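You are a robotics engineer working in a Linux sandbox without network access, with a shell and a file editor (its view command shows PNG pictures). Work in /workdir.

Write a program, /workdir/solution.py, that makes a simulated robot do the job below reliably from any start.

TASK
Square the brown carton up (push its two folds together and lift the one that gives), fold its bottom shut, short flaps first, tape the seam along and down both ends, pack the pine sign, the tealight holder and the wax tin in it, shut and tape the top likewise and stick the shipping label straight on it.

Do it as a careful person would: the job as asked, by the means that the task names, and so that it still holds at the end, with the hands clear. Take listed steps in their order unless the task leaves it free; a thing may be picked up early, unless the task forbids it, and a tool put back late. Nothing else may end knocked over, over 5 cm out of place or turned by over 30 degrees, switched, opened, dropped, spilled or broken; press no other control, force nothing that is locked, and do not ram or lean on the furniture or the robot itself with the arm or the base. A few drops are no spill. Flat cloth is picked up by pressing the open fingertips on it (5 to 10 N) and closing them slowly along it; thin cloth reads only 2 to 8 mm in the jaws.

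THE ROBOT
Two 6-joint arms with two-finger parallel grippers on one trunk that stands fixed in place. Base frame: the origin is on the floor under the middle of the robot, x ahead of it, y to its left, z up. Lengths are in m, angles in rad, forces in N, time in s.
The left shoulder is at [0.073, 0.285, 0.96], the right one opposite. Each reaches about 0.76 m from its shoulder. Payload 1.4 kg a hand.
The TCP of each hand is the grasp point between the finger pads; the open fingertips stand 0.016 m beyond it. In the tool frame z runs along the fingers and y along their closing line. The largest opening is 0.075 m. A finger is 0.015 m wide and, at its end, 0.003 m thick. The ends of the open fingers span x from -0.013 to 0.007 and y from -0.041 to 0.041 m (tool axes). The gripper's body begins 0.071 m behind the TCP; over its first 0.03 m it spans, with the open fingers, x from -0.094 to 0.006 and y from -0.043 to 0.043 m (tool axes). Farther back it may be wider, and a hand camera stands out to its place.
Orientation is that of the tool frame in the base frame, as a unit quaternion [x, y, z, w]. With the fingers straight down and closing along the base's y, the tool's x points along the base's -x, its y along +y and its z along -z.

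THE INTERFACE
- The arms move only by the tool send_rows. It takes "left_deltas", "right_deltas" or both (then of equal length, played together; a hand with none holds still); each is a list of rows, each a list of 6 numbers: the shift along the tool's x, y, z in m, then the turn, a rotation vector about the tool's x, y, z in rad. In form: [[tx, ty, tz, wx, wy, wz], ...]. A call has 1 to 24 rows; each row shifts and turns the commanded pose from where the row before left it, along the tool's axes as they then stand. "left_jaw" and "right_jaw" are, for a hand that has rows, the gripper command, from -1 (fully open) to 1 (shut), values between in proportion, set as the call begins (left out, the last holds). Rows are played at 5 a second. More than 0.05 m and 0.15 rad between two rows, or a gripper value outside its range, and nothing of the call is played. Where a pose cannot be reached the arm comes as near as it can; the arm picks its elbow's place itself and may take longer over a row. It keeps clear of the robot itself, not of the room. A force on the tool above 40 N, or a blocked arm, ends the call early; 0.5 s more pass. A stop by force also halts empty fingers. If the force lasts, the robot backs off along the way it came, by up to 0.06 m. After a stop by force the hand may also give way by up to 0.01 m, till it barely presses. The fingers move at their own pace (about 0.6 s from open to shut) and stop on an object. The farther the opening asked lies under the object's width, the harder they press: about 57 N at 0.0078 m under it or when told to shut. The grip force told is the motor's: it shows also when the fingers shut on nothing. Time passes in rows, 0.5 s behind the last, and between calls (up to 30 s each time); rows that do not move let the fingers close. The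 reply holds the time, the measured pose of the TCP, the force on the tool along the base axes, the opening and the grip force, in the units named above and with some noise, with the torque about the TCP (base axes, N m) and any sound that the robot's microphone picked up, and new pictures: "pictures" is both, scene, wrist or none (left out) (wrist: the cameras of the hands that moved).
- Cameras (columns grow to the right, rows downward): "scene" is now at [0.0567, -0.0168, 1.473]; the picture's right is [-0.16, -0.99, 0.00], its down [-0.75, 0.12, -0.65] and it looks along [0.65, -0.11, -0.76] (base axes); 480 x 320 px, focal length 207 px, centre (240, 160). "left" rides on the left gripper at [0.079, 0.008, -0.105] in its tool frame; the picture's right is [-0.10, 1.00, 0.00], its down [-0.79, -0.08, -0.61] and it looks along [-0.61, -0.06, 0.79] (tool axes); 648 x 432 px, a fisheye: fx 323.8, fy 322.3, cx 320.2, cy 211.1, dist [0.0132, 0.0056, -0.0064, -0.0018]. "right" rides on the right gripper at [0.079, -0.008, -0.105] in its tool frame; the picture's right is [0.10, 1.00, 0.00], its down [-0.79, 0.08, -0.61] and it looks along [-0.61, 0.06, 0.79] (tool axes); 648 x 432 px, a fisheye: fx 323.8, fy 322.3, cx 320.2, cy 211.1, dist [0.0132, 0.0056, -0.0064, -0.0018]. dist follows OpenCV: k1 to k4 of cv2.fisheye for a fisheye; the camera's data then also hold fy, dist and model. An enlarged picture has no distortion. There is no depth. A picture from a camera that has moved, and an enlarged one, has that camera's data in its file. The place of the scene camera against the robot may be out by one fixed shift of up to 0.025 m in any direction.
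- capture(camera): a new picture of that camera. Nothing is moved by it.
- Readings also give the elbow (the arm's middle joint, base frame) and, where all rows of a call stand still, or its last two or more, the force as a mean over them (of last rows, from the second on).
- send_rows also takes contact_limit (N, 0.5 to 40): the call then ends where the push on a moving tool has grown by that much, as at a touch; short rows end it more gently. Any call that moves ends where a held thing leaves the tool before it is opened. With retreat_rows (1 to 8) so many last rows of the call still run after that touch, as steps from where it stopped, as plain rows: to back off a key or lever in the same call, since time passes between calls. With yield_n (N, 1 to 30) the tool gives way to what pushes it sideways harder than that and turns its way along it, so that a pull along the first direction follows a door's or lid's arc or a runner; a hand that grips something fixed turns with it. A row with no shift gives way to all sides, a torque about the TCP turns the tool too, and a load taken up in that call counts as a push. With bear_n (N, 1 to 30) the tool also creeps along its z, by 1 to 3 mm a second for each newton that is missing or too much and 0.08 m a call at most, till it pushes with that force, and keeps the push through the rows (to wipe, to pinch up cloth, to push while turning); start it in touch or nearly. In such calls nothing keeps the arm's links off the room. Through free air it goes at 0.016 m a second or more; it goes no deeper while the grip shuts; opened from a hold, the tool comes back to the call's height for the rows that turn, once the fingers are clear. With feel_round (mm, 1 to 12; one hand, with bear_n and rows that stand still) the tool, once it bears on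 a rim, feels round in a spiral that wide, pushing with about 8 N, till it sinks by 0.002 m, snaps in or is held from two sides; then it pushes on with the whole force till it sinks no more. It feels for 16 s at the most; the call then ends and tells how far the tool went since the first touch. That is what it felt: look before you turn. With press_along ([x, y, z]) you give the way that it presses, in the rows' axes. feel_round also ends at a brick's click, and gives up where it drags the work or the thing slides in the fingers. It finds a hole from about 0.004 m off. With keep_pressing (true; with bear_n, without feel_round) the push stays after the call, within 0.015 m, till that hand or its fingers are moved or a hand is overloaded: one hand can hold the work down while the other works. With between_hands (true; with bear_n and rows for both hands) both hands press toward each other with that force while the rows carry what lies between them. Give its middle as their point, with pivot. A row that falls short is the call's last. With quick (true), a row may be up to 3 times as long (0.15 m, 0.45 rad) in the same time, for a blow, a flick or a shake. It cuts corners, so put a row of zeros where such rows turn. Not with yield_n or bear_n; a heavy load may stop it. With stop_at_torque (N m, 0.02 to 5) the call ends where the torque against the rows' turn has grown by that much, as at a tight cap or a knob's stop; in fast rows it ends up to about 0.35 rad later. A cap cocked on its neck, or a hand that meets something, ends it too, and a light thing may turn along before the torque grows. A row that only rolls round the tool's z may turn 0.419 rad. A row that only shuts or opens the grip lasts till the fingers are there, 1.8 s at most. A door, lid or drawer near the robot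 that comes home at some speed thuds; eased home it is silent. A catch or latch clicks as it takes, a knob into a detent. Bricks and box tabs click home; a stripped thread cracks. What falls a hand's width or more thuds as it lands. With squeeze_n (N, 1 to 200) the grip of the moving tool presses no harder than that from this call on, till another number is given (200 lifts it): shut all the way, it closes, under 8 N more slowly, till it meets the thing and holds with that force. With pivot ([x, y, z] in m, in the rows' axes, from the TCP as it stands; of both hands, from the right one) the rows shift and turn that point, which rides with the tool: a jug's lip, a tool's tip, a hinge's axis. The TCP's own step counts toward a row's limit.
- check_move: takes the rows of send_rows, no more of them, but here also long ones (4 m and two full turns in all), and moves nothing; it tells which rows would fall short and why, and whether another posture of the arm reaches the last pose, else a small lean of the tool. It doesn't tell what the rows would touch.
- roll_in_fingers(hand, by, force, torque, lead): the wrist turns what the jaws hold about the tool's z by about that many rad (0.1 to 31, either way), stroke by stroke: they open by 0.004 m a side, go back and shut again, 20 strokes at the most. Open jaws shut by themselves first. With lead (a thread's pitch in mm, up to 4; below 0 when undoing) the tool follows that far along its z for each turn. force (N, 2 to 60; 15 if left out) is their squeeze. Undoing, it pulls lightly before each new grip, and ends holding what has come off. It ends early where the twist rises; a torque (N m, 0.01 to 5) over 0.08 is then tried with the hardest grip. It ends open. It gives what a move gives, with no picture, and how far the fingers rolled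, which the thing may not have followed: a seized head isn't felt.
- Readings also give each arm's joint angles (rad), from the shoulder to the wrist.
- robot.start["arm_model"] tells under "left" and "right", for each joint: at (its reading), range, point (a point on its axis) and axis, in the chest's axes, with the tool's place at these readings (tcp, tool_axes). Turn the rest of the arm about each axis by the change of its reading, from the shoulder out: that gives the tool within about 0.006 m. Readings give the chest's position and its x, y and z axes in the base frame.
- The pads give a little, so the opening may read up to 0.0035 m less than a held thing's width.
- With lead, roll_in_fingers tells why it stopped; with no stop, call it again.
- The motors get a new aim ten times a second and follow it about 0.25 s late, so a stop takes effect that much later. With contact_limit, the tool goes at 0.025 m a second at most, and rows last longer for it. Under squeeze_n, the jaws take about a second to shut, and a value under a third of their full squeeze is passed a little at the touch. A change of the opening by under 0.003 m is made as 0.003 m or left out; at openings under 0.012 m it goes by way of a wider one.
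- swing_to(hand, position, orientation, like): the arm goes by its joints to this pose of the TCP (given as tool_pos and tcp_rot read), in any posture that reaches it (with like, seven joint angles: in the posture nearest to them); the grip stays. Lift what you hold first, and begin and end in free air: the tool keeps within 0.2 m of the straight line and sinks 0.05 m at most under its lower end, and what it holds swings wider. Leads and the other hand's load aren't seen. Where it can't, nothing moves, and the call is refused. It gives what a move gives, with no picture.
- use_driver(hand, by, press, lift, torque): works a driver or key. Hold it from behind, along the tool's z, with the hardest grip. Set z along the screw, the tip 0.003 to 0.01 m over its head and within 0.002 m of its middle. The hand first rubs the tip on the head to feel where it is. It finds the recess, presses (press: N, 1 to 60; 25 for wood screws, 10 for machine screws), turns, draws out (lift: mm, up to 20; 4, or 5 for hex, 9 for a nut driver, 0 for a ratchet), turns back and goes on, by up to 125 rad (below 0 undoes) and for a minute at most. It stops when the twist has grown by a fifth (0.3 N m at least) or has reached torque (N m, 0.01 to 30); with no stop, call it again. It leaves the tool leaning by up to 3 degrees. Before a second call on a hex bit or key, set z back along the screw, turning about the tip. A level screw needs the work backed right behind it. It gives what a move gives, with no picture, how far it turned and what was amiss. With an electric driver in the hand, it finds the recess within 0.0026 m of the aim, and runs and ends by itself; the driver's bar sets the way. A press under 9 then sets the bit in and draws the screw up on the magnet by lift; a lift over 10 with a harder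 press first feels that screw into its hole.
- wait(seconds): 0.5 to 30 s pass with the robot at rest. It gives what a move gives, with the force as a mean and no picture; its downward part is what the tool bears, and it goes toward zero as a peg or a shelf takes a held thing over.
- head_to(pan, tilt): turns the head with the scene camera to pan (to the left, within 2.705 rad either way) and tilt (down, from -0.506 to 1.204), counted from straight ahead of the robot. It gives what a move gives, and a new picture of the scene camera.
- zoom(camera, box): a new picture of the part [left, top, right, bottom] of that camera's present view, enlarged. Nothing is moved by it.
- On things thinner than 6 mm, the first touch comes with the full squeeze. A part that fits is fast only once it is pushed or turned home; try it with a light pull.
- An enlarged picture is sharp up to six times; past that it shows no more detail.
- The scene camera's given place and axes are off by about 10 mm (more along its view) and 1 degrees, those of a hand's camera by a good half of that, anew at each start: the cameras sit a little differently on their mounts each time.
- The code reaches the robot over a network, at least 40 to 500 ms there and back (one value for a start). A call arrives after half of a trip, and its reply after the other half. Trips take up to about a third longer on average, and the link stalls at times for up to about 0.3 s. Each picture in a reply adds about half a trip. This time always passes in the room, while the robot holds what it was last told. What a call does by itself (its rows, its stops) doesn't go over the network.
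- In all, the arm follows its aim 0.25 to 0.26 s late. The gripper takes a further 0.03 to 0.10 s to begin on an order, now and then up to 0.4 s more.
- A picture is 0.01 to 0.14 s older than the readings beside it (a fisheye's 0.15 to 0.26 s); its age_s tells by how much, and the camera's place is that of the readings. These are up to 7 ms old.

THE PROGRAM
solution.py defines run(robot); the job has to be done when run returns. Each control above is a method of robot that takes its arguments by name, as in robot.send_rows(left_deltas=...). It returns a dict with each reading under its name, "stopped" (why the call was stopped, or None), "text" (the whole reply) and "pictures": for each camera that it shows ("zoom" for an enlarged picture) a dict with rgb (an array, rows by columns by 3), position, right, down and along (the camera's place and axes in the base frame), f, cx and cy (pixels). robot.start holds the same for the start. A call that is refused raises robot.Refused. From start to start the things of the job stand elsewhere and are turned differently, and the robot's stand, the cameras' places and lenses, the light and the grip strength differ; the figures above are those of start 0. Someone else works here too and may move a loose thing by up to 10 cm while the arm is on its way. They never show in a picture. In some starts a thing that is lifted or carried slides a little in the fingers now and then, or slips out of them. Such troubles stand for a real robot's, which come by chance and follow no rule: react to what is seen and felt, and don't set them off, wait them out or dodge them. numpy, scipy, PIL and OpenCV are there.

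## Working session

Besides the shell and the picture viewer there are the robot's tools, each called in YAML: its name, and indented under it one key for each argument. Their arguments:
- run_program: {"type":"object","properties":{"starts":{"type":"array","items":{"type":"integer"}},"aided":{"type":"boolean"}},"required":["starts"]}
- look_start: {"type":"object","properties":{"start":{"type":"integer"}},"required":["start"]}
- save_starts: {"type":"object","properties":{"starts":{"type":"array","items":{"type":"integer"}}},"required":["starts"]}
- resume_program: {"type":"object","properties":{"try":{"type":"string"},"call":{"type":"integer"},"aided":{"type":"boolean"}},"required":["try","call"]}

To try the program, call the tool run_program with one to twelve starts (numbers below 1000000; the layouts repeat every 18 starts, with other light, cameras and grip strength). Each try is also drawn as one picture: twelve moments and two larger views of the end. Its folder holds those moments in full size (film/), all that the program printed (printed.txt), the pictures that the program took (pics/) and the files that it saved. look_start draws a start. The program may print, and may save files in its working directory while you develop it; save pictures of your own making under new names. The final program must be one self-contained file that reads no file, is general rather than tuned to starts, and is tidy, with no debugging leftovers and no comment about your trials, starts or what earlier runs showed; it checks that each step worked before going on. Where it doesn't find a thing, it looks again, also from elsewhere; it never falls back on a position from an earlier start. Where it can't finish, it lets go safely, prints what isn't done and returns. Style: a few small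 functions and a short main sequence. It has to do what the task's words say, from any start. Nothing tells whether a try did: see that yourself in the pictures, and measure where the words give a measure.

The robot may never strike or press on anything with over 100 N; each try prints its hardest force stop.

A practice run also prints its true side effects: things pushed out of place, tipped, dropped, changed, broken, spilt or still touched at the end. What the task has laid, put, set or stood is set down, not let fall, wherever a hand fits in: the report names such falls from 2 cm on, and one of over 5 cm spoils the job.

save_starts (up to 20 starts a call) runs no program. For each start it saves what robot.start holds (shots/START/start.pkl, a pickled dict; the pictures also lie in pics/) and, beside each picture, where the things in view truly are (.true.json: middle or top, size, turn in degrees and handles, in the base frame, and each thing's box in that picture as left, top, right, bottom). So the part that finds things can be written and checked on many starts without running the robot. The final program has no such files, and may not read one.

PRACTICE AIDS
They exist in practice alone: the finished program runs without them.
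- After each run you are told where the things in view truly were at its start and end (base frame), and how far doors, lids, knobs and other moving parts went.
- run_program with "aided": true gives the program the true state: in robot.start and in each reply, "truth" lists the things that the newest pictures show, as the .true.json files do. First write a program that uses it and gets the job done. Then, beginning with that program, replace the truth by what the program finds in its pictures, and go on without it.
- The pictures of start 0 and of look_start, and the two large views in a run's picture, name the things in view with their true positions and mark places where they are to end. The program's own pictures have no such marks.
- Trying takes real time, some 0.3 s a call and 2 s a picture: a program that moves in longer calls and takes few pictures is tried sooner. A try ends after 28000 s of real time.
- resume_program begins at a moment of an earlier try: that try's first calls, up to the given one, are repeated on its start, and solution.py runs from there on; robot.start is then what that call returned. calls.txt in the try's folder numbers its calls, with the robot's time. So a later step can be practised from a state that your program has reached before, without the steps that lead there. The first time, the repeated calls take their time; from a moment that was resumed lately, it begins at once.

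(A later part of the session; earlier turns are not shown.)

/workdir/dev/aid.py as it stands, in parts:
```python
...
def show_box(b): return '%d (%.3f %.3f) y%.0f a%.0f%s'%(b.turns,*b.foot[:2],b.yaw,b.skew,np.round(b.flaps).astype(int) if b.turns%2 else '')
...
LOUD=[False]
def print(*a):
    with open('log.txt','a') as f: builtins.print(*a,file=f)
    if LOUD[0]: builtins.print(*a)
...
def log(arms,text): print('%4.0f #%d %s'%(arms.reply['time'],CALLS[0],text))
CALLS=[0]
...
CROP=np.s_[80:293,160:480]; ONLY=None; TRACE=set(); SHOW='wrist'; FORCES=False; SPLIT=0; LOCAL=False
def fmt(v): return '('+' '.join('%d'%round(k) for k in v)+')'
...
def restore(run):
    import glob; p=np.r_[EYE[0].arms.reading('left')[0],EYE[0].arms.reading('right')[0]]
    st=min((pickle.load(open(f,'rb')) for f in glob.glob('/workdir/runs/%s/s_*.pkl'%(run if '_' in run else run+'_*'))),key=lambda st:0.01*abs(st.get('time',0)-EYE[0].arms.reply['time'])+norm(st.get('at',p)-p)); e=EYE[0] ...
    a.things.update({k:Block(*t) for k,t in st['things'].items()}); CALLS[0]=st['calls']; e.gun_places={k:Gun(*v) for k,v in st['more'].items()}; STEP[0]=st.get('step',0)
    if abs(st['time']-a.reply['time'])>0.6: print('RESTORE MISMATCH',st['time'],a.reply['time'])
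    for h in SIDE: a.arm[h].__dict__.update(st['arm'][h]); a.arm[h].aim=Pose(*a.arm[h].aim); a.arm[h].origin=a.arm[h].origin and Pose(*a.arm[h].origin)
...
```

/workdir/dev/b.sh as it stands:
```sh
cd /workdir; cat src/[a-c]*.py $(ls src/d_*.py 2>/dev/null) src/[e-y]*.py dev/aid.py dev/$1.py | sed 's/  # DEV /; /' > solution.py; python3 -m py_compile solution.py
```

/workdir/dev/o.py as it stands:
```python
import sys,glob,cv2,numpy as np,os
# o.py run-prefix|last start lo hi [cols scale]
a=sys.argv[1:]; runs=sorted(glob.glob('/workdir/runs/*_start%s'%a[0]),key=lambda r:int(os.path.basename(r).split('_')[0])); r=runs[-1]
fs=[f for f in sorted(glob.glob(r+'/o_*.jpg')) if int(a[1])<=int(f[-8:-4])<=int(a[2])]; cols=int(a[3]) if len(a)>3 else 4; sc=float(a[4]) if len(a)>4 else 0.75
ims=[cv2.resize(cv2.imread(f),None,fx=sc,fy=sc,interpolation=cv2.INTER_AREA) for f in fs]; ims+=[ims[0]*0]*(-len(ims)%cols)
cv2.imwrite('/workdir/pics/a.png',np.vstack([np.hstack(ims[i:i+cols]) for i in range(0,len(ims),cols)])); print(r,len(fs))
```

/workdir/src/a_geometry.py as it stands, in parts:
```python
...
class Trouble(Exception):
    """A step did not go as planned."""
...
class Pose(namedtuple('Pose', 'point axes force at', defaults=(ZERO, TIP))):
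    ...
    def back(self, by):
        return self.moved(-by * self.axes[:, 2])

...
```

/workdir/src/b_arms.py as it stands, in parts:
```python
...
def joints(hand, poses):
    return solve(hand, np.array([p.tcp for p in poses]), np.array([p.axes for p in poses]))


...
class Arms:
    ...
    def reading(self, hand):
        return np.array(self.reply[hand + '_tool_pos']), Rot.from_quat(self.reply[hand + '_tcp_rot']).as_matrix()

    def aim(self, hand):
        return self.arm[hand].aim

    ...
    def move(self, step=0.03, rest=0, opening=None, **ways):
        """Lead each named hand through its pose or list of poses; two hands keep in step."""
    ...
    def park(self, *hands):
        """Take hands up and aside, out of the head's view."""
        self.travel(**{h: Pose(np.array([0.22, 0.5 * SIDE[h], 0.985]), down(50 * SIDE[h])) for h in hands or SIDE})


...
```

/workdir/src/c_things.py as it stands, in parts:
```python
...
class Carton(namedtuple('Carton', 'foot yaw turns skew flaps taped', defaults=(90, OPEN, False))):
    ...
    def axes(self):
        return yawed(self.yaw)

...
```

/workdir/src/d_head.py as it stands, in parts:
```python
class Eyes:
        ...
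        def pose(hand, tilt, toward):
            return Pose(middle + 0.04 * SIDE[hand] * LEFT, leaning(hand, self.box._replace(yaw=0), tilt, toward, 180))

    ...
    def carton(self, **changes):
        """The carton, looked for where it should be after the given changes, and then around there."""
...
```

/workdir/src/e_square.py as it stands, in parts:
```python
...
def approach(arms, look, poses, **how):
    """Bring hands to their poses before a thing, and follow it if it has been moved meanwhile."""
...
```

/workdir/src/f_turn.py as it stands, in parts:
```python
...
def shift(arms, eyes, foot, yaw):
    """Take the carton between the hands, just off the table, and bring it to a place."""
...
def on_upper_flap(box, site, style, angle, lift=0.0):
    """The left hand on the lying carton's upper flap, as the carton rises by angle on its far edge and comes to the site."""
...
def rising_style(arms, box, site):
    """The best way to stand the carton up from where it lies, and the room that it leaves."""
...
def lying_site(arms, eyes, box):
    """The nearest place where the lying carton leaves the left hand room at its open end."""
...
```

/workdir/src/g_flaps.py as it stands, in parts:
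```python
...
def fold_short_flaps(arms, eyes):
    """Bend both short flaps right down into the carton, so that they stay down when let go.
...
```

```bash
cd /workdir; cat > dev/l.sh <<'E'
# l.sh run start from-pattern [n]
f=/workdir/runs/$1_start$2/log.txt; echo "== $2"; sed -n "/$3/,\$p" $f | grep -v "^level\|gun err\|tips\| span \|^Trouble" | sed 's/np.float64//g; s/the commanded pose.*//' | cut -c1-170 | awk '{k=$0; sub(/^ *[0-9]+ #[0-9]+ /,"",k); if(k!=p) print; p=k}' | head -${4:-40}
E
for s in 3 4 7 9 14 16; do sh dev/l.sh 136 $s "> press_over" 30; done
```

```text
== 3
 106 #59 > press_over
 130 #68 BOX 0 (0.377 -0.144) y3 a92
 130 #68 STEP 3 standing it bottom up
 130 #69 > shift
{'left': (30, 70, -90), 'right': (30, 70, 90)} [0.012, 0.012]
 146 #78 BOX 0 (0.356 -0.081) y-1 a97 TRUE 0 (0.353 -0.078) y-1 a94
 146 #79 BOX 0 (0.356 -0.081) y-1 a92
 146 #80 > shift
{'left': (30, 70, -90), 'right': (30, 70, 90)} [0.012, 0.012]
 162 #89 BOX 0 (0.361 -0.049) y-3 a103
 162 #90 > press_over
 168 #93 BOX 0 (0.361 -0.047) y-3 a91
 190 #101 BOX 0 (0.354 -0.079) y-3 a90
 190 #102 BOX 0 (0.354 -0.077) y-3 a90 TRUE 0 (0.351 -0.082) y-3 a92
 190 #102 > shift
{'left': (30, 70, -90), 'right': (30, 70, 90)} [0.012, 0.012]
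 190 #103 BOX 0 (0.354 -0.084) y-3 a92
 196 #105 BOX 0 (0.354 -0.078) y-3 a90 TRUE 0 (0.351 -0.082) y-3 a92
 206 #111 BOX 0 (0.357 -0.054) y-4 a104
 206 #112 > press_over
 211 #115 BOX 0 (0.357 -0.055) y-4 a93
 234 #123 BOX 0 (0.349 -0.089) y-3 a93
 234 #124 > shift
{'left': (30, 70, -90), 'right': (30, 70, 90)} [0.012, 0.012]
 250 #133 BOX 0 (0.355 -0.055) y-6 a105
 250 #134 > press_over
 255 #137 BOX 0 (0.355 -0.056) y-6 a93
 278 #145 BOX 0 (0.347 -0.088) y-6 a93
#145 T turn_to: the carton does not turn over
 278 #146 > let_go
== 4
 138 #68 > press_over
 165 #77 BOX 0 (0.433 -0.136) y1 a90
 165 #77 STEP 3 standing it bottom up
 165 #78 > stand_up
((0.035, 30, 1), 0.02)
 179 #84 BOX 0 (0.433 -0.143) y1 a92 TRUE 0 (0.429 -0.133) y2 a90
 201 #93 BOX 1 (0.432 -0.006) y2 a84[ 2 -4 -2 -1]
 201 #93 STEP 4 easing the short bottom flaps
 201 #93 > ease_short_flaps
 210 #97 BOX 1 (0.431 -0.005) y2 a84[ 2 -9 -2  2]
 228 #104 STEP 5 folding the short bottom flaps
 228 #105 BOX 1 (0.439 -0.011) y1 a89[  2 -10 -18 -12]
 260 #119 BOX 1 (0.517 0.036) y-2 a75[ -4 -12  68  68] TRUE 1 (0.494 -0.015) y73 a56[  0  -7   2 -14] Q 0.88 0.01 0.56
 260 #120 BOX 1 (0.485 0.022) y0 a77[32 -3  0 78] TRUE 1 (0.494 -0.015) y73 a56[  0  -7   2 -14] Q 0.92 -0.01 0.47
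#120 T fold_short_flaps>carton>find_carton: the carton is not found
 260 #121 > let_go
 278 #130 BOX 1 (0.521 -0.024) y-49 a100[-22 -10  -6 104] ? Q 1.00 0.04 0.80
#130 T take_stock>find_carton: the carton is not found
FAILED step 5 #131
== 7
 113 #68 > press_over
 137 #77 BOX 0 (0.406 -0.144) y-1 a92 TRUE 0 (0.410 -0.138) y-1 a91
 137 #77 STEP 3 standing it bottom up
 137 #78 BOX 0 (0.406 -0.144) y-1 a93 TRUE 0 (0.410 -0.138) y-1 a91
 137 #78 > stand_up
 141 #80 BOX 0 (0.406 -0.144) y-1 a93 TRUE 0 (0.410 -0.138) y-1 a91
((0.055, 30, 1), (0.015551658313338846))
 141 #81 BOX 0 (0.406 -0.144) y-1 a93 TRUE 0 (0.410 -0.138) y-1 a91
 171 #93 BOX 1 (0.369 -0.082) y7 a76[ 2 -7  3 -1]
 171 #93 STEP 4 easing the short bottom flaps
 171 #93 > ease_short_flaps
 179 #97 BOX 1 (0.369 -0.082) y7 a75[  2  -8 -33   0] TRUE 1 (0.372 -0.081) y7 a75[ 0 -9 -1  0]
 185 #99 BOX 1 (0.369 -0.082) y7 a76[ 2 -8  3  0]
 190 #101 BOX 1 (0.369 -0.082) y7 a75[  2  -8 -35   0] TRUE 1 (0.372 -0.081) y7 a75[ 0 -9 -1  0]
 195 #103 BOX 1 (0.369 -0.082) y7 a76[  2 -12   3   0]
#103 T ease_bottom>ease_short_flaps>approach: it does not stay in its place
 195 #104 > let_go
 205 #112 BOX 1 (0.369 -0.082) y7 a76[ 2 -8  3  0]
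 205 #113 > ease_short_flaps
 216 #117 BOX 1 (0.369 -0.082) y7 a75[  2 -12 -33   0] TRUE 1 (0.372 -0.081) y7 a75[ 0 -9 -1  0]
 221 #119 BOX 1 (0.369 -0.082) y7 a76[ 2 -8  3  0]
 226 #121 BOX 1 (0.368 -0.082) y7 a75[  2  -8 -37   0] TRUE 1 (0.372 -0.081) y7 a75[ 0 -9 -1  0]
 232 #123 BOX 1 (0.369 -0.082) y7 a76[ 2 -8  3  0]
#123 T ease_bottom>ease_short_flaps>approach: it does not stay in its place
FAILED step 4 #124
== 9
 120 #66 > press_over
 145 #75 BOX 0 (0.386 -0.110) y-3 a90 TRUE 0 (0.383 -0.104) y-3 a89
 145 #75 STEP 3 standing it bottom up
 145 #76 > stand_up
((0.055, 40, 1), (0.011816423618012795))
 157 #82 BOX 0 (0.386 -0.110) y-3 a90 TRUE 0 (0.383 -0.103) y-3 a89
#84 T turn_to>stand_up>grip: the arm was stopped: stopped in row 1 (left hand): the held thing left the tool; 
 161 #85 > let_go
     #87 REACH right [ 0.221 -0.501  1.025] [-0.9  0.1  1.4  1.6  0.  -0. ] [-0.04]
 175 #95 BOX 0 (0.409 0.010) y-51 a77 ?
 175 #98 > press_over
     #99 REACH left [0.499 0.113 0.76 ] [-0.2  1.6  0.2  1.7 -0.7  0.7] [-0.36]
#100 T turn_to>square_up>press_over>approach>travel: the arm was stopped: stopped in row 16 (left hand): the force on the tool passed its limit at 40 N (the readin
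FAILED step 3 #101
== 14
 122 #66 > press_over
 147 #75 BOX 0 (0.344 -0.146) y-3 a92
 147 #75 STEP 3 standing it bottom up
 147 #76 > shift
{'left': (30, 70, -90), 'right': (30, 85, 90)} [0.012, 0.012]
 164 #85 BOX 0 (0.338 -0.136) y-18 a91
 164 #85 > stand_up
((0.055, 30, 1), (0.007124877429747696))
#93 T turn_to>stand_up>grip: the arm was stopped: stopped in row 2 (left hand): the held thing left the tool; 
 182 #94 > let_go
     #96 REACH right [ 0.222 -0.498  1.024] [-0.9  0.1  1.5  1.6  0.  -0. ] [-0.03]
 196 #104 BOX 0 (0.346 -0.134) y-24 a79
 196 #107 > press_over
     #114 the left forearm leant on something, up to 9 N
#114 T turn_to>square_up>press_over: the arm was stopped: stopped in row 9 (right hand): the held thing left the tool; 
FAILED step 3 #115
== 16
 175 #100 > press_over
 200 #109 BOX 0 (0.342 -0.133) y0 a90
 200 #109 STEP 3 standing it bottom up
 200 #110 > shift
{'left': (30, 70, -90), 'right': (30, 85, 90)} [0.012, 0.012]
     #118 right hand  row 6 (row 6: the arm would meet the robot's body; short by 0.007 m and 0.0 rad)
#118 T turn_to>shift: the arm was stopped: out of reach
 217 #119 > let_go
     #122 right hand  row 2 (row 2: the arm would meet the robot's body; short by 0.018 m and 0.035 rad)
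     #123 right hand  row 2 (row 2: the arm would meet the robot's body; short by 0.02 m and 0.035 rad)
     #124 right hand  row 2 (row 2: the arm would meet the robot's body; short by 0.02 m and 0.035 rad)
     #125 right hand  row 2 (row 2: the arm would meet the robot's body; short by 0.02 m and 0.035 rad)
 230 #132 BOX 0 (0.335 -0.009) y-20 a73 ?
 230 #135 > press_over
 260 #144 BOX 0 (0.321 -0.025) y-19 a91
 260 #145 > stand_up
((0.055, 30, -1), 0.02)
 289 #159 BOX 1 (0.344 -0.021) y8 a80[-3  3  4  1] TRUE 1 (0.343 -0.030) y9 a91[ 0  0 -1  1] Q 1.00 0.09 0.75
 289 #160 BOX 1 (0.346 -0.034) y8 a91[-3  4 -2 -1]
 289 #160 STEP 4 easing the short bottom flaps
 289 #160 > ease_short_flaps
 303 #165 BOX 1 (0.344 -0.034) y9 a91[-1  3  6  0] TRUE 1 (0.343 -0.031) y9 a91[ 0  0 -1  1] Q 0.86 0.12 0.82
 303 #166 BOX 1 (0.345 -0.034) y9 a91[-2  3 -3  0] Q 0.85 0.11 0.79
#166 T ease_bottom>ease_short_flaps>approach>carton>find_carton: the carton is not found
 303 #167 > let_go
 315 #176 > ease_short_flaps
 326 #180 BOX 1 (0.344 -0.034) y9 a91[-1  3  6  0] TRUE 1 (0.343 -0.031) y9 a91[ 0  0 -1  1] Q 0.85 0.12 0.92
 326 #181 BOX 1 (0.345 -0.033) y9 a92[-2  3 -3 -1] Q 0.85 0.12 0.91
#181 T ease_bottom>ease_short_flaps>approach>carton>find_carton: the carton is not found
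FAILED step 4 #182
```

```bash
cd /workdir; cat > dev/oo.py <<'E'
import sys,glob,cv2,numpy as np
# oo.py run cols scale start:call,call ...
a=sys.argv[1:]; ims=[]
for spec in a[3:]:
    s,calls=spec.split(':')
    fs=sorted(glob.glob('/workdir/runs/%s_start%s/o_*.jpg'%(a[0],s)))
    for c in calls.split(','):
        if '-' in c: lo,hi=map(int,c.split('-')); ims+=[cv2.imread(f) for f in fs if lo<=int(f[-8:-4])<=hi]
        else: ims.append(cv2.imread(min(fs,key=lambda f:abs(int(f[-8:-4])-int(c)))))
cols,sc=int(a[1]),float(a[2]); ims=[cv2.resize(i,None,fx=sc,fy=sc,interpolation=cv2.INTER_AREA) for i in ims]; ims+=[ims[0]*0]*(-len(ims)%cols)
cv2.imwrite('/workdir/pics/a.png',np.vstack([np.hstack(ims[i:i+cols]) for i in range(0,len(ims),cols)])); print(len(ims))
E
python3 dev/oo.py 136 4 0.9 9:82,85 14:91,94 3:78,89 7:97,99 16:159,165 4:108,119
```

```text
12
```

View /workdir/pics/a.png

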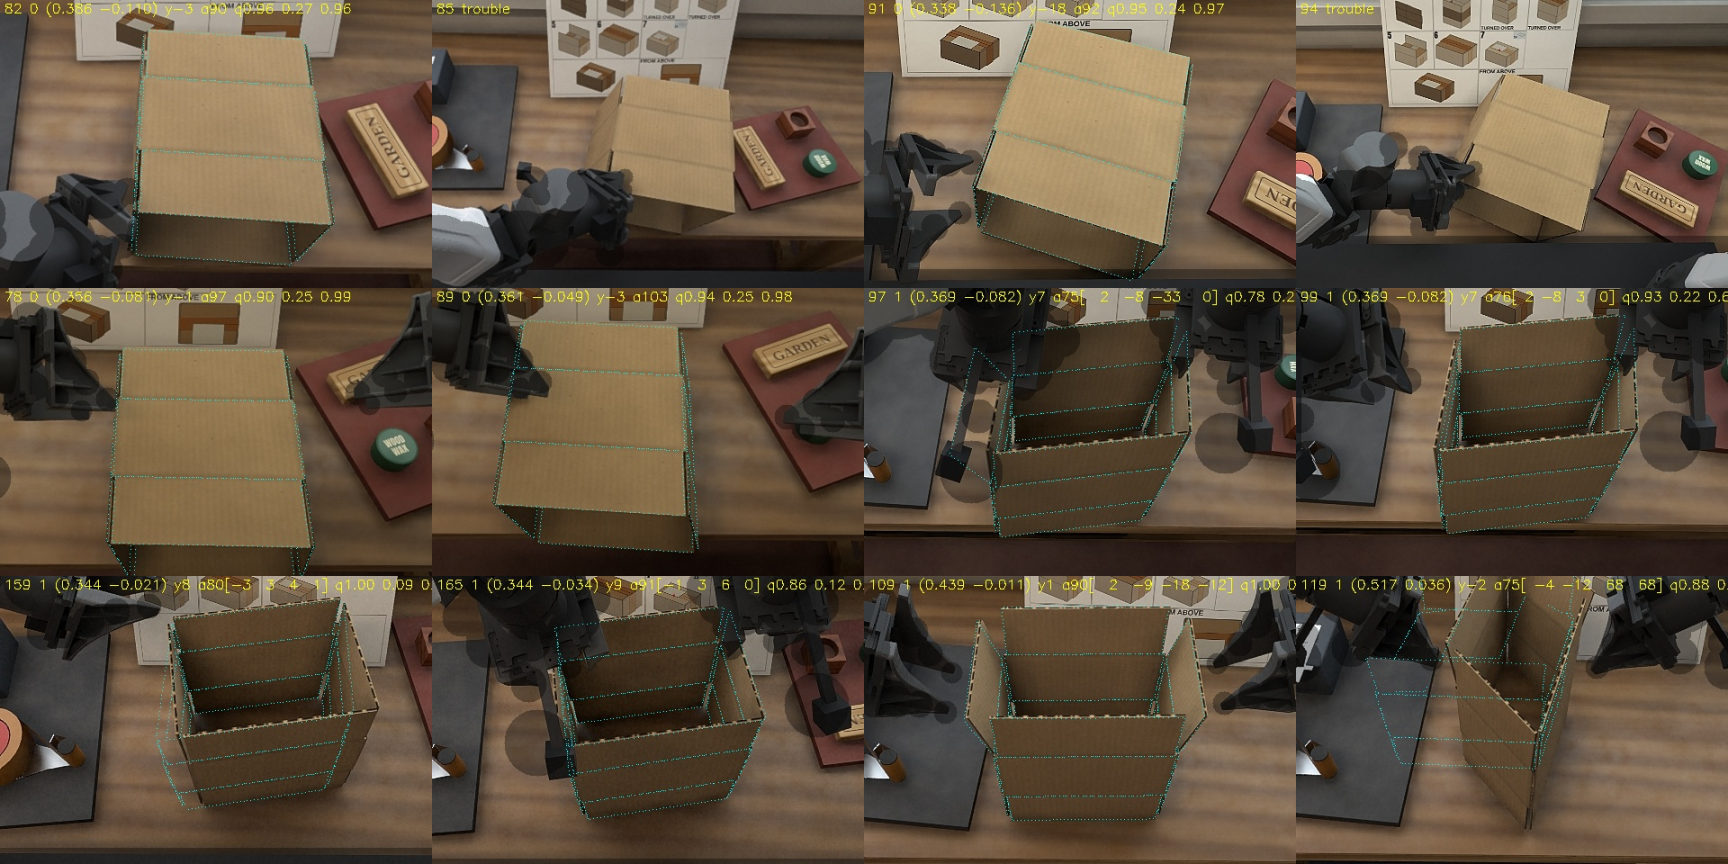

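```bash
cd /workdir; cat > dev/m3.py <<'E'
TRACE={'main'}; SHOW='wrist'; SPLIT=1; LOCAL=True; CROP=np.s_[56:376,84:564]
def main(arms,eyes):
    restore('136'); LOUD[0]=True
    def pinch(box, *how):
        return on_upper_flap(box, eyes.site, style, *how)
    arms.park('right')
    style = rising_style(arms, eyes.carton(), eyes.site)[0]
    box = approach(arms, eyes.carton, lambda box: dict(left=pinch(box, 0, 0.008).back(0.06)), opening=0.065)
    for b in (0.06,0.045,0.03,0.015,0):
        arms.move(step=0.012, rest=1, left=pinch(box, 0, 0.005).back(b))
        print(fmt(np.degrees(Rot.from_matrix(arms.reading('left')[1]@arms.aim('left').axes.T).as_rotvec())), joints('left',[arms.aim('left')])[0].round(2))
E
sh dev/b.sh m3
```

```text
(no output)
```

resume_program:
  try: "136_start9"
  call: 76
  aided: true

```text
start 9: the program ran to its end; ended at 167 s after 17 calls; force stops 0; side effects: none; picture: runs/137_start9/film.png
truly, at the start (base frame, m): pine sign middle [0.41, -0.355, 0.764], turned 16.0 degrees; brown carton inside top [0.332, -0.01, 0.818], turned -88.0 degrees; tealight holder middle [0.489, -0.459, 0.775], turned 10.0 degrees; wax tin middle [0.394, -0.484, 0.769], turned 14.0 degrees; shipping label middle [0.566, 0.392, 0.83], turned -89.0 degrees; brown carton left bottom flap middle [0.29, 0.019, 0.748], turned to 0.0 degrees (shut 90.0, open 0.0); brown carton back bottom flap middle [0.293, -0.161, 0.751], turned to 0.0 degrees (shut 90.0, open 0.0); brown carton back wall middle [0.381, -0.158, 0.751], turned to 178.0 degrees (shut 90.0, open 0.0); brown carton front bottom flap middle [0.288, -0.012, 0.742], turned to 0.0 degrees (shut 90.0, open 0.0); brown carton left wall middle [0.375, 0.022, 0.748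], turned to 2.0 degrees (shut 90.0, open 0.0); brown carton back top flap middle [0.47, -0.155, 0.751], turned to 0.0 degrees (shut 90.0, open 0.0); brown carton left top flap middle [0.46, 0.024, 0.748], turned to 0.0 degrees (shut 90.0, open 0.0); brown carton front top flap middle [0.465, -0.006, 0.742], turned to 0.0 degrees (shut 90.0, open 0.0); red work board middle [0.428, -0.423, 0.747], turned 14.0 degrees; red tape gun middle [0.496, 0.252, 0.784], turned 1.0 degrees; carton leaflet middle [0.68, -0.112, 0.873], turned -88.0 degrees
truly, at the end (base frame, m): brown carton middle [0.387, -0.103, 0.742], turned -95.0 degrees; pine sign middle [0.41, -0.355, 0.764], turned 16.0 degrees; tealight holder middle [0.489, -0.459, 0.775], turned 10.0 degrees; wax tin middle [0.394, -0.484, 0.769], turned 14.0 degrees; brown carton left bottom flap middle [0.31, -0.002, 0.818], turned to 0.0 degrees (shut 90.0, open 0.0); brown carton back bottom flap middle [0.297, -0.12, 0.893], turned to 0.7 degrees (shut 90.0, open 0.0); brown carton left wall middle [0.395, -0.009, 0.818], turned to 80.5 degrees (shut 90.0, open 0.0); brown carton back wall middle [0.385, -0.128, 0.893], turned to 99.5 degrees (shut 90.0, open 0.0); brown carton front bottom flap middle [0.299, -0.096, 0.742], turned to 0.1 degrees (shut 90.0, open 0.0); brown carton right bottom flap middle [0.293, -0.215, 0.817], turned to 0.0 degrees (shut 90.0, open 0.0); brown carton left top flap middle [0.48, -0.016, 0.818], turned to 0.0 degrees (shut 90.0, open 0.0); brown carton back top flap middle [0.474, -0.135, 0.893], turned to 0.0 degrees (shut 90.0, open 0.0); brown carton right wall middle [0.377, -0.222, 0.817], turned to 80.5 degrees (shut 90.0, open 0.0); brown carton right top flap middle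 [0.462, -0.229, 0.817], turned to -0.0 degrees (shut 90.0, open 0.0); red work board middle [0.428, -0.423, 0.747], turned 14.0 degrees; carton leaflet middle [0.68, -0.112, 0.873], turned -88.0 degrees
truly, parts that move: brown carton left bottom flap turns from 90 (shut) to 0 (open) degrees: 0 at the start, 0 to 0 on the way, 0 at the end; brown carton back bottom flap turns from 90 (shut) to 0 (open) degrees: 0 at the start, 0 to 0.7 on the way, 0.7 at the end; brown carton back wall turns from 90 (shut) to 0 (open) degrees: 178 at the start, 45 to 178 on the way, 99.5 at the end; brown carton front bottom flap turns from 90 (shut) to 0 (open) degrees: 0 at the start, 0 to 0.1 on the way, 0.1 at the end; brown carton left wall turns from 90 (shut) to 0 (open) degrees: 2 at the start, 2 to 135 on the way, 80.5 at the end; brown carton back top flap turns from 90 (shut) to 0 (open) degrees: 0 at the start, 0 to 0 on the way, 0 at the end; brown carton left top flap turns from 90 (shut) to 0 (open) degrees: 0 at the start, 0 to 0 on the way, 0 at the end; brown carton front top flap turns from 90 (shut) to 0 (open) degrees: 0 at the start, 0 to 0.1 on the way, 0.1 at the end
 148 #77 BOX 0 (0.386 -0.107) y-3 a89
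 157 #83  .main L(2 -5 5) T 0 (0.383 -0.103) y-3 a89 in (-136 105 84)(51 -75 -42)
(2 0 0) [[-1.12 -0.22  2.88 -0.68  0.07  1.  ]]
 159 #85  .main L(-2 1 -3) T 0 (0.383 -0.103) y-3 a89 in (-124 87 87)(51 -76 -41)
(1 0 0) [[-1.12 -0.12  2.84 -0.74  0.07  1.  ]]
 161 #87  .main L(-1 1 -3) T 0 (0.383 -0.103) y-3 a89 in (-117 76 81)(51 -76 -40)
(1 0 0) [[-1.11 -0.03  2.8  -0.8   0.06  1.  ]]
 162 #89  .main L(-2 2 -5) T 0 (0.384 -0.103) y-4 a86 in (-110 66 76)(51 -76 -40)
(1 0 0) [[-1.11  0.06  2.75 -0.83  0.06  1.01]]
 164 #91  .main L(-1 4 -9) T 0 (0.387 -0.103) y-5 a81 in (-106 57 76)(53 -76 -39)
(0 0 0) [[-1.11  0.14  2.71 -0.87  0.06  1.01]]
```

```bash
cd /workdir; python3 dev/o.py 9 82 100 3 1
```

```text
/workdir/runs/137_start9 5
```

View /workdir/pics/a.png

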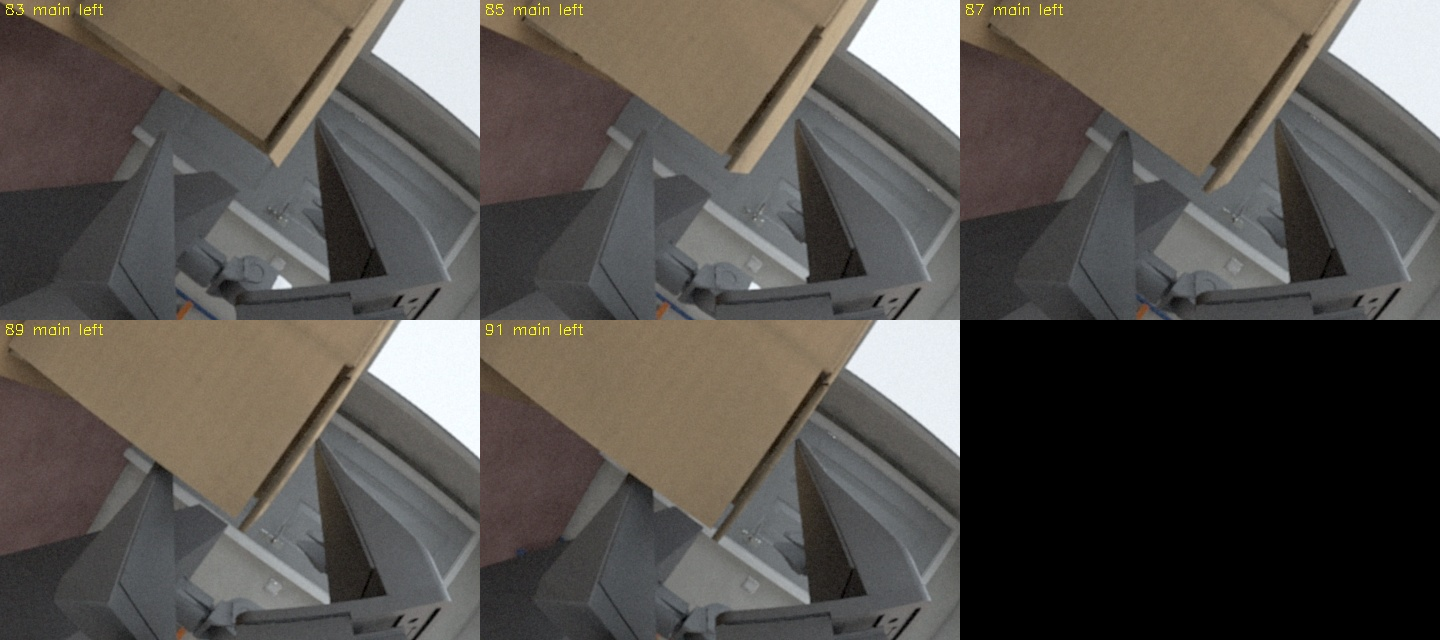

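```bash
cd /workdir; cat > dev/m3.py <<'E'
TRACE={'shift'}; SHOW='wrist'; SPLIT=1; LOCAL=True; ONLY='left'; CROP=np.s_[56:376,84:564]
def main(arms,eyes):
    restore('136'); LOUD[0]=True
    place = lying_site(arms, eyes, eyes.box); print(show_box(place), eyes.site, rising_style(arms,eyes.box,eyes.site), rising_style(arms,place,eyes.site))
    shift(arms,eyes,place.foot,place.yaw)
E
sh dev/b.sh m3
```

```text
(no output)
```

resume_program:
  try: "136_start3"
  call: 80
  aided: true

```text
start 3: the program ran to its end; ended at 171 s after 26 calls; force stops 0; side effects: order carton back is still touched; picture: runs/138_start3/film.png
truly, at the start (base frame, m): pine sign middle [0.529, -0.335, 0.764], turned -68.0 degrees; brown carton inside top [0.348, 0.069, 0.818], turned -96.0 degrees; tealight holder middle [0.433, -0.423, 0.775], turned -74.0 degrees; wax tin middle [0.399, -0.331, 0.769], turned -70.0 degrees; shipping label middle [0.569, 0.495, 0.83], turned -93.0 degrees; brown carton back bottom flap middle [0.289, -0.076, 0.751], turned to 0.0 degrees (shut 90.0, open 0.0); brown carton left bottom flap middle [0.311, 0.103, 0.748], turned to 0.0 degrees (shut 90.0, open 0.0); brown carton front bottom flap middle [0.304, 0.074, 0.742], turned to 0.0 degrees (shut 90.0, open 0.0); brown carton back wall middle [0.378, -0.084, 0.751], turned to 178.0 degrees (shut 90.0, open 0.0); brown carton left wall middle [0.396, 0.095, 0.748], turned to 2.0 degrees (shut 90.0, open 0.0); brown carton back top flap middle [0.466, -0.093, 0.751], turned to 0.0 degrees (shut 90.0, open 0.0); brown carton left top flap middle [0.48, 0.086, 0.748], turned to 0.0 degrees (shut 90.0, open 0.0); brown carton front top flap middle [0.481, 0.056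, 0.742], turned to 0.0 degrees (shut 90.0, open 0.0); red work board middle [0.463, -0.359, 0.747], turned -70.0 degrees; carton leaflet middle [0.689, 0.014, 0.873], turned -91.0 degrees; red tape gun middle [0.491, 0.358, 0.784], turned -3.0 degrees
truly, at the end (base frame, m): brown carton middle [0.356, -0.046, 0.742], turned -93.0 degrees; pine sign middle [0.529, -0.336, 0.764], turned -68.0 degrees; tealight holder middle [0.433, -0.424, 0.775], turned -74.0 degrees; wax tin middle [0.4, -0.331, 0.769], turned -70.0 degrees; brown carton back wall middle [0.359, -0.007, 0.89], turned to 74.9 degrees (shut 90.0, open 0.0); brown carton left wall middle [0.364, 0.08, 0.816], turned to 105.1 degrees (shut 90.0, open 0.0); brown carton back bottom flap middle [0.27, -0.001, 0.89], turned to 0.0 degrees (shut 90.0, open 0.0); brown carton back top flap middle [0.447, -0.012, 0.89], turned to 0.0 degrees (shut 90.0, open 0.0); brown carton left bottom flap middle [0.279, 0.085, 0.816], turned to 0.0 degrees (shut 90.0, open 0.0); brown carton left top flap middle [0.449, 0.075, 0.816], turned to 0.0 degrees (shut 90.0, open 0.0); brown carton right wall middle [0.351, -0.133, 0.817], turned to 105.1 degrees (shut 90.0, open 0.0); brown carton right bottom flap middle [0.266, -0.128, 0.816], turned to -0.0 degrees (shut 90.0, open 0.0); brown carton right top flap middle [0.436, -0.137, 0.816], turned to 1.2 degrees (shut 90.0, open 0.0); brown carton front bottom flap middle [0.268, -0.041, 0.742], turned to 1.0 degrees (shut 90.0, open 0.0); brown carton front top flap middle [0.445, -0.051, 0.742], turned to 1.0 degrees (shut 90.0, open 0.0); red work board middle [0.463, -0.36, 0.747], turned -70.0 degrees
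truly, parts that move: brown carton back bottom flap turns from 90 (shut) to 0 (open) degrees: 0 at the start, 0 to 0 on the way, 0 at the end; brown carton left bottom flap turns from 90 (shut) to 0 (open) degrees: 0 at the start, 0 to 0 on the way, 0 at the end; brown carton front bottom flap turns from 90 (shut) to 0 (open) degrees: 0 at the start, 0 to 1.2 on the way, 1 at the end; brown carton back wall turns from 90 (shut) to 0 (open) degrees: 178 at the start, 45 to 178 on the way, 74.9 at the end; brown carton left wall turns from 90 (shut) to 0 (open) degrees: 2 at the start, 2 to 135 on the way, 105.1 at the end; brown carton back top flap turns from 90 (shut) to 0 (open) degrees: 0 at the start, 0 to 0 on the way, 0 at the end; brown carton left top flap turns from 90 (shut) to 0 (open) degrees: 0 at the start, 0 to 0 on the way, 0 at the end; brown carton front top flap turns from 90 (shut) to 0 (open) degrees: 0 at the start, 0 to 1.3 on the way, 1 at the end
0 (0.360 -0.090) y-10 a92 [0.38 0.03 0.74] ((0.035, 30, -1), np.float64(-0.0032746350762079914)) ((0.055, 30, -1), np.float64(0.017680620243229583))
 147 #80 > shift
{'left': (30, 70, -90), 'right': (30, 70, 90)} [0.012, 0.012]
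 147 #81 BOX 0 (0.356 -0.082) y-1 a92
 154 #85  .shift L(-3 0 -2) R(1 0 2) T 0 (0.353 -0.078) y-1 a91 in (6 117 46)(17 -86 -47) (2 -124 43)(17 87 -47)
 156 #87  .shift L(-1 -3 1) R(-3 5 2) T 0 (0.354 -0.078) y-0 a88 in (5 109 44)(16 -86 -48) (3 -109 43)(19 85 -48)
 157 #89  .shift L(3 3 -1) R(-2 0 0) T 0 (0.347 -0.063) y3 a81 in (13 100 47)(9 -88 -47) (3 -114 44)(22 86 -46)
 158 #91  .shift L(-1 8 -7) R(-2 -3 -4) T 0 (0.347 -0.056) y3 a81 in (16 88 68)(10 -89 -44) (3 -118 65)(22 86 -45)
 159 #93  .shift L(1 11 -11) R(3 -7 -7) T 0 (0.345 -0.055) y2 a82 in (21 79 73)(6 -90 -43) (-2 -118 69)(23 87 -44)
 160 #95  .shift L(2 13 -12) R(4 -10 -7) T 0 (0.345 -0.055) y2 a83 in (28 73 74)(2 -90 -43) (-7 -118 68)(27 86 -43)
 162 #97  .shift L(7 14 -9) R(1 -10 -7) T 0 (0.345 -0.055) y2 a83 in (30 68 71)(-4 -90 -43) (-8 -121 68)(32 84 -43)
 164 #99  .shift L(6 20 -21) R(-2 -9 -9) T 0 (0.345 -0.055) y2 a81 in (30 66 65)(-7 -92 -39) (-5 -118 53)(32 84 -43)
 165 #101  .shift L(5 16 -19) R(-2 -1 -3) T 0 (0.345 -0.055) y2 a82 in (31 68 64)(-6 -91 -40) (-5 -128 48)(33 82 -47)
 166 #103  .shift L(3 18 -23) R(-6 2 -2) T 0 (0.348 -0.055) y2 a89 in (31 76 67)(-4 -92 -39) (-10 -160 44)(37 81 -45)
 168 #105  .shift L(0 8 -6) R(-8 2 -4) T 0 (0.356 -0.046) y-3 a105 in (26 98 68)(5 -90 -43) (-4 -230 66)(27 84 -47)
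```

```bash
cd /workdir; python3 dev/o.py 3 84 120 4 0.8
```

```text
/workdir/runs/138_start3 11
```

View /workdir/pics/a.png

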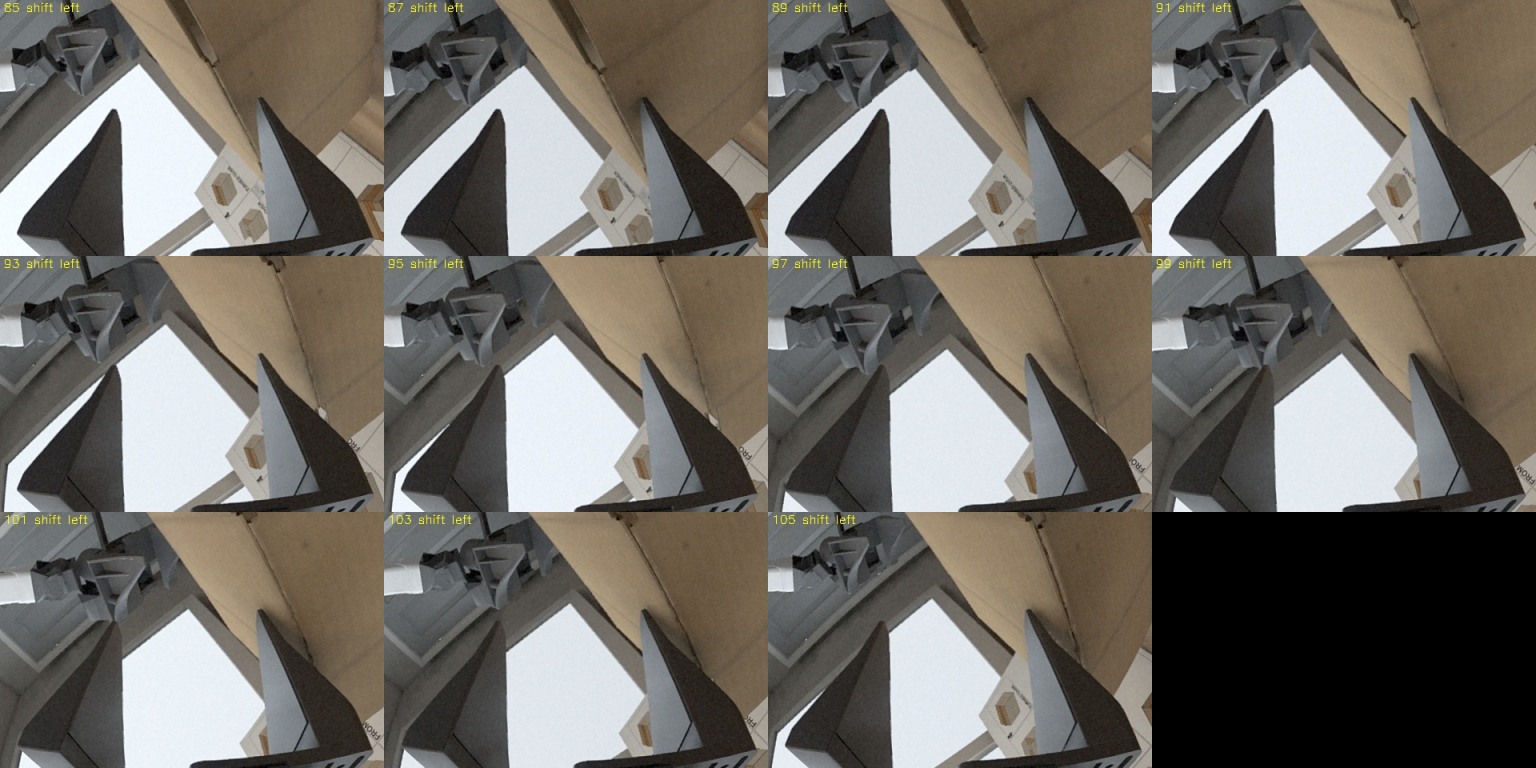

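```bash
cd /workdir; cat > dev/m3.py <<'E'
TRACE={'fold_short_flaps'}; SHOW='zoom'; SPLIT=1; LOCAL=True
_m=traced_move
def traced_move(s,name,*a,**k):
    _m(s,name,*a,**k)
    if CALLS[0]>126: raise Trouble('end')
def main(arms,eyes):
    restore('136'); LOUD[0]=True
    fold_short_flaps(arms,eyes)
E
sh dev/b.sh m3
```

```text
(no output)
```

resume_program:
  try: "136_start4"
  call: 104
  aided: true

```text
start 4: the program ran to its end; ended at 259 s after 24 calls; force stops 0; side effects: order carton back bottom is still touched; order carton front bottom is still touched; picture: runs/139_start4/film.png
truly, at the start (base frame, m): pine sign middle [0.517, -0.491, 0.764], turned -33.0 degrees; brown carton inside top [0.453, -0.12, 0.818], turned -94.0 degrees; tealight holder middle [0.49, -0.618, 0.775], turned -39.0 degrees; wax tin middle [0.409, -0.562, 0.769], turned -35.0 degrees; shipping label middle [0.588, 0.34, 0.83], turned -95.0 degrees; brown carton left bottom flap middle [0.415, -0.087, 0.748], turned to 0.0 degrees (shut 90.0, open 0.0); brown carton front bottom flap middle [0.409, -0.117, 0.742], turned to 0.0 degrees (shut 90.0, open 0.0); brown carton left wall middle [0.499, -0.093, 0.748], turned to 2.0 degrees (shut 90.0, open 0.0); brown carton back bottom flap middle [0.399, -0.266, 0.751], turned to 0.0 degrees (shut 90.0, open 0.0); red work board middle [0.477, -0.548, 0.747], turned -35.0 degrees; brown carton right bottom flap middle [0.4, -0.297, 0.744], turned to -0.0 degrees (shut 90.0, open 0.0); brown carton left top flap middle [0.584, -0.099, 0.748], turned to 0.0 degrees (shut 90.0, open 0.0); brown carton back wall middle [0.487, -0.272, 0.751], turned to 178.0 degrees (shut 90.0, open 0.0); red tape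 gun middle [0.504, 0.207, 0.784], turned -5.0 degrees; black work board middle [0.516, 0.274, 0.747], turned -95.0 degrees
truly, at the end (base frame, m): brown carton middle [0.369, -0.004, 0.867], turned -34.0 degrees; pine sign middle [0.517, -0.491, 0.764], turned -33.0 degrees; tealight holder middle [0.49, -0.618, 0.775], turned -39.0 degrees; wax tin middle [0.409, -0.562, 0.769], turned -35.0 degrees; shipping label middle [0.588, 0.34, 0.83], turned -95.0 degrees; brown carton left bottom flap middle [0.358, 0.05, 0.952], turned to 0.8 degrees (shut 90.0, open 0.0); brown carton right bottom flap middle [0.531, -0.076, 0.951], turned to -8.3 degrees (shut 90.0, open 0.0); brown carton front bottom flap middle [0.369, -0.004, 0.955], turned to 0.8 degrees (shut 90.0, open 0.0); brown carton back bottom flap middle [0.521, -0.013, 0.955], turned to -3.3 degrees (shut 90.0, open 0.0); brown carton left wall middle [0.358, 0.051, 0.867], turned to 28.8 degrees (shut 90.0, open 0.0); brown carton right wall middle [0.531, -0.07, 0.866], turned to 28.8 degrees (shut 90.0, open 0.0); brown carton back wall middle [0.52, -0.015, 0.867], turned to 151.2 degrees (shut 90.0, open 0.0); brown carton left top flap middle [0.358, 0.051, 0.782], turned to -0.0 degrees (shut 90.0, open 0.0); brown carton right top flap middle [0.531, -0.07, 0.782], turned to 0.0 degrees (shut 90.0, open 0.0); brown carton front top flap middle [0.369, -0.004, 0.778], turned to 0.0 degrees (shut 90.0, open 0.0); brown carton back top flap middle [0.52, -0.015, 0.778], turned to -0.1 degrees (shut 90.0, open 0.0)
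truly, parts that move: brown carton left bottom flap turns from 90 (shut) to 0 (open) degrees: 0 at the start, -44.1 to 15.3 on the way, 0.8 at the end; brown carton front bottom flap turns from 90 (shut) to 0 (open) degrees: 0 at the start, -6.2 to 0.9 on the way, 0.8 at the end; brown carton left wall turns from 90 (shut) to 0 (open) degrees: 2 at the start, 2 to 135 on the way, 28.8 at the end; brown carton back bottom flap turns from 90 (shut) to 0 (open) degrees: 0 at the start, -13.6 to 0 on the way, -3.3 at the end; brown carton right bottom flap turns from 90 (shut) to 0 (open) degrees: -0 at the start, -43.8 to 1.5 on the way, -8.3 at the end; brown carton left top flap turns from 90 (shut) to 0 (open) degrees: 0 at the start, 0 to 0 on the way, -0 at the end; brown carton back wall turns from 90 (shut) to 0 (open) degrees: 178 at the start, 45 to 178 on the way, 151.2 at the end; brown carton back top flap turns from 90 (shut) to 0 (open) degrees: 0 at the start, -0.1 to 1.9 on the way, -0.1 at the end
 228 #104 > fold_short_flaps
 228 #105 BOX 1 (0.439 -0.011) y1 a89[  2  -5 -18 -12]
 237 #109 BOX 1 (0.439 -0.011) y1 a89[  2  -4 -12 -12]
 240 #111  .fold_ L(-1 -2 1) R(-2 2 3) T 1 (0.436 -0.009) y1 a89[  1  -5 -15 -14] in (-98 123 6)(38 -93 -2) (-96 -128 5)(37 93 1)
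 242 #113  .fold_ L(-2 0 0) R(-1 -1 0) T 1 (0.436 -0.009) y1 a89[  1  -5 -15 -14] in (-98 123 7)(37 -93 -1) (-99 -126 5)(35 94 0)
 244 #115  .fold_ L(-2 0 -2) R(-1 -3 -7) T 1 (0.436 -0.009) y1 a89[  1  -5 -15 -14] in (-100 123 7)(37 -93 -1) (-105 -125 4)(34 94 0)
 245 #117  .fold_ L(1 4 -4) R(3 -7 -3) T 1 (0.436 -0.008) y3 a89[  1  -5 -10 -10] in (-104 113 6)(37 -93 -4) (-103 -117 -4)(33 94 2)
 247 #119  .fold_ L(3 3 -2) R(1 -1 3) T 1 (0.438 -0.007) y4 a87[ 1 -5  7  0] in (-104 96 4)(39 -92 -6) (-99 -106 -6)(39 92 4)
 249 #121  .fold_ L(1 5 -2) R(4 -2 10) T 1 (0.462 -0.004) y35 a56[-4 -5 11 -2] in (-100 76 22)(46 -73 -51) (-88 -60 -74)(46 75 48)
 251 #123  .fold_ L(9 3 2) R(-1 1 9) T 1 (0.465 -0.011) y52 a42[-3 -6  7 -3] in (-87 70 30)(59 -49 -64) (-77 -26 -75)(56 52 65)
 253 #125  .fold_ L(8 -2 3) R(-5 4 0) T 1 (0.466 -0.012) y57 a32[-4 -6  6 -1] in (-73 64 32)(67 -40 -63) (-76 -17 -64)(66 41 63)
 255 #127  .fold_ L(4 -6 3) R(-1 4 3) T 1 (0.445 -0.010) y56 a29[ 1 -3  1 -8] in (-59 41 43)(73 -38 -57) (-60 -30 -51)(72 40 56)
#127 TROUBLE end
```

```bash
cd /workdir; python3 dev/o.py 4 108 130 3 1
```

```text
/workdir/runs/139_start4 10
```

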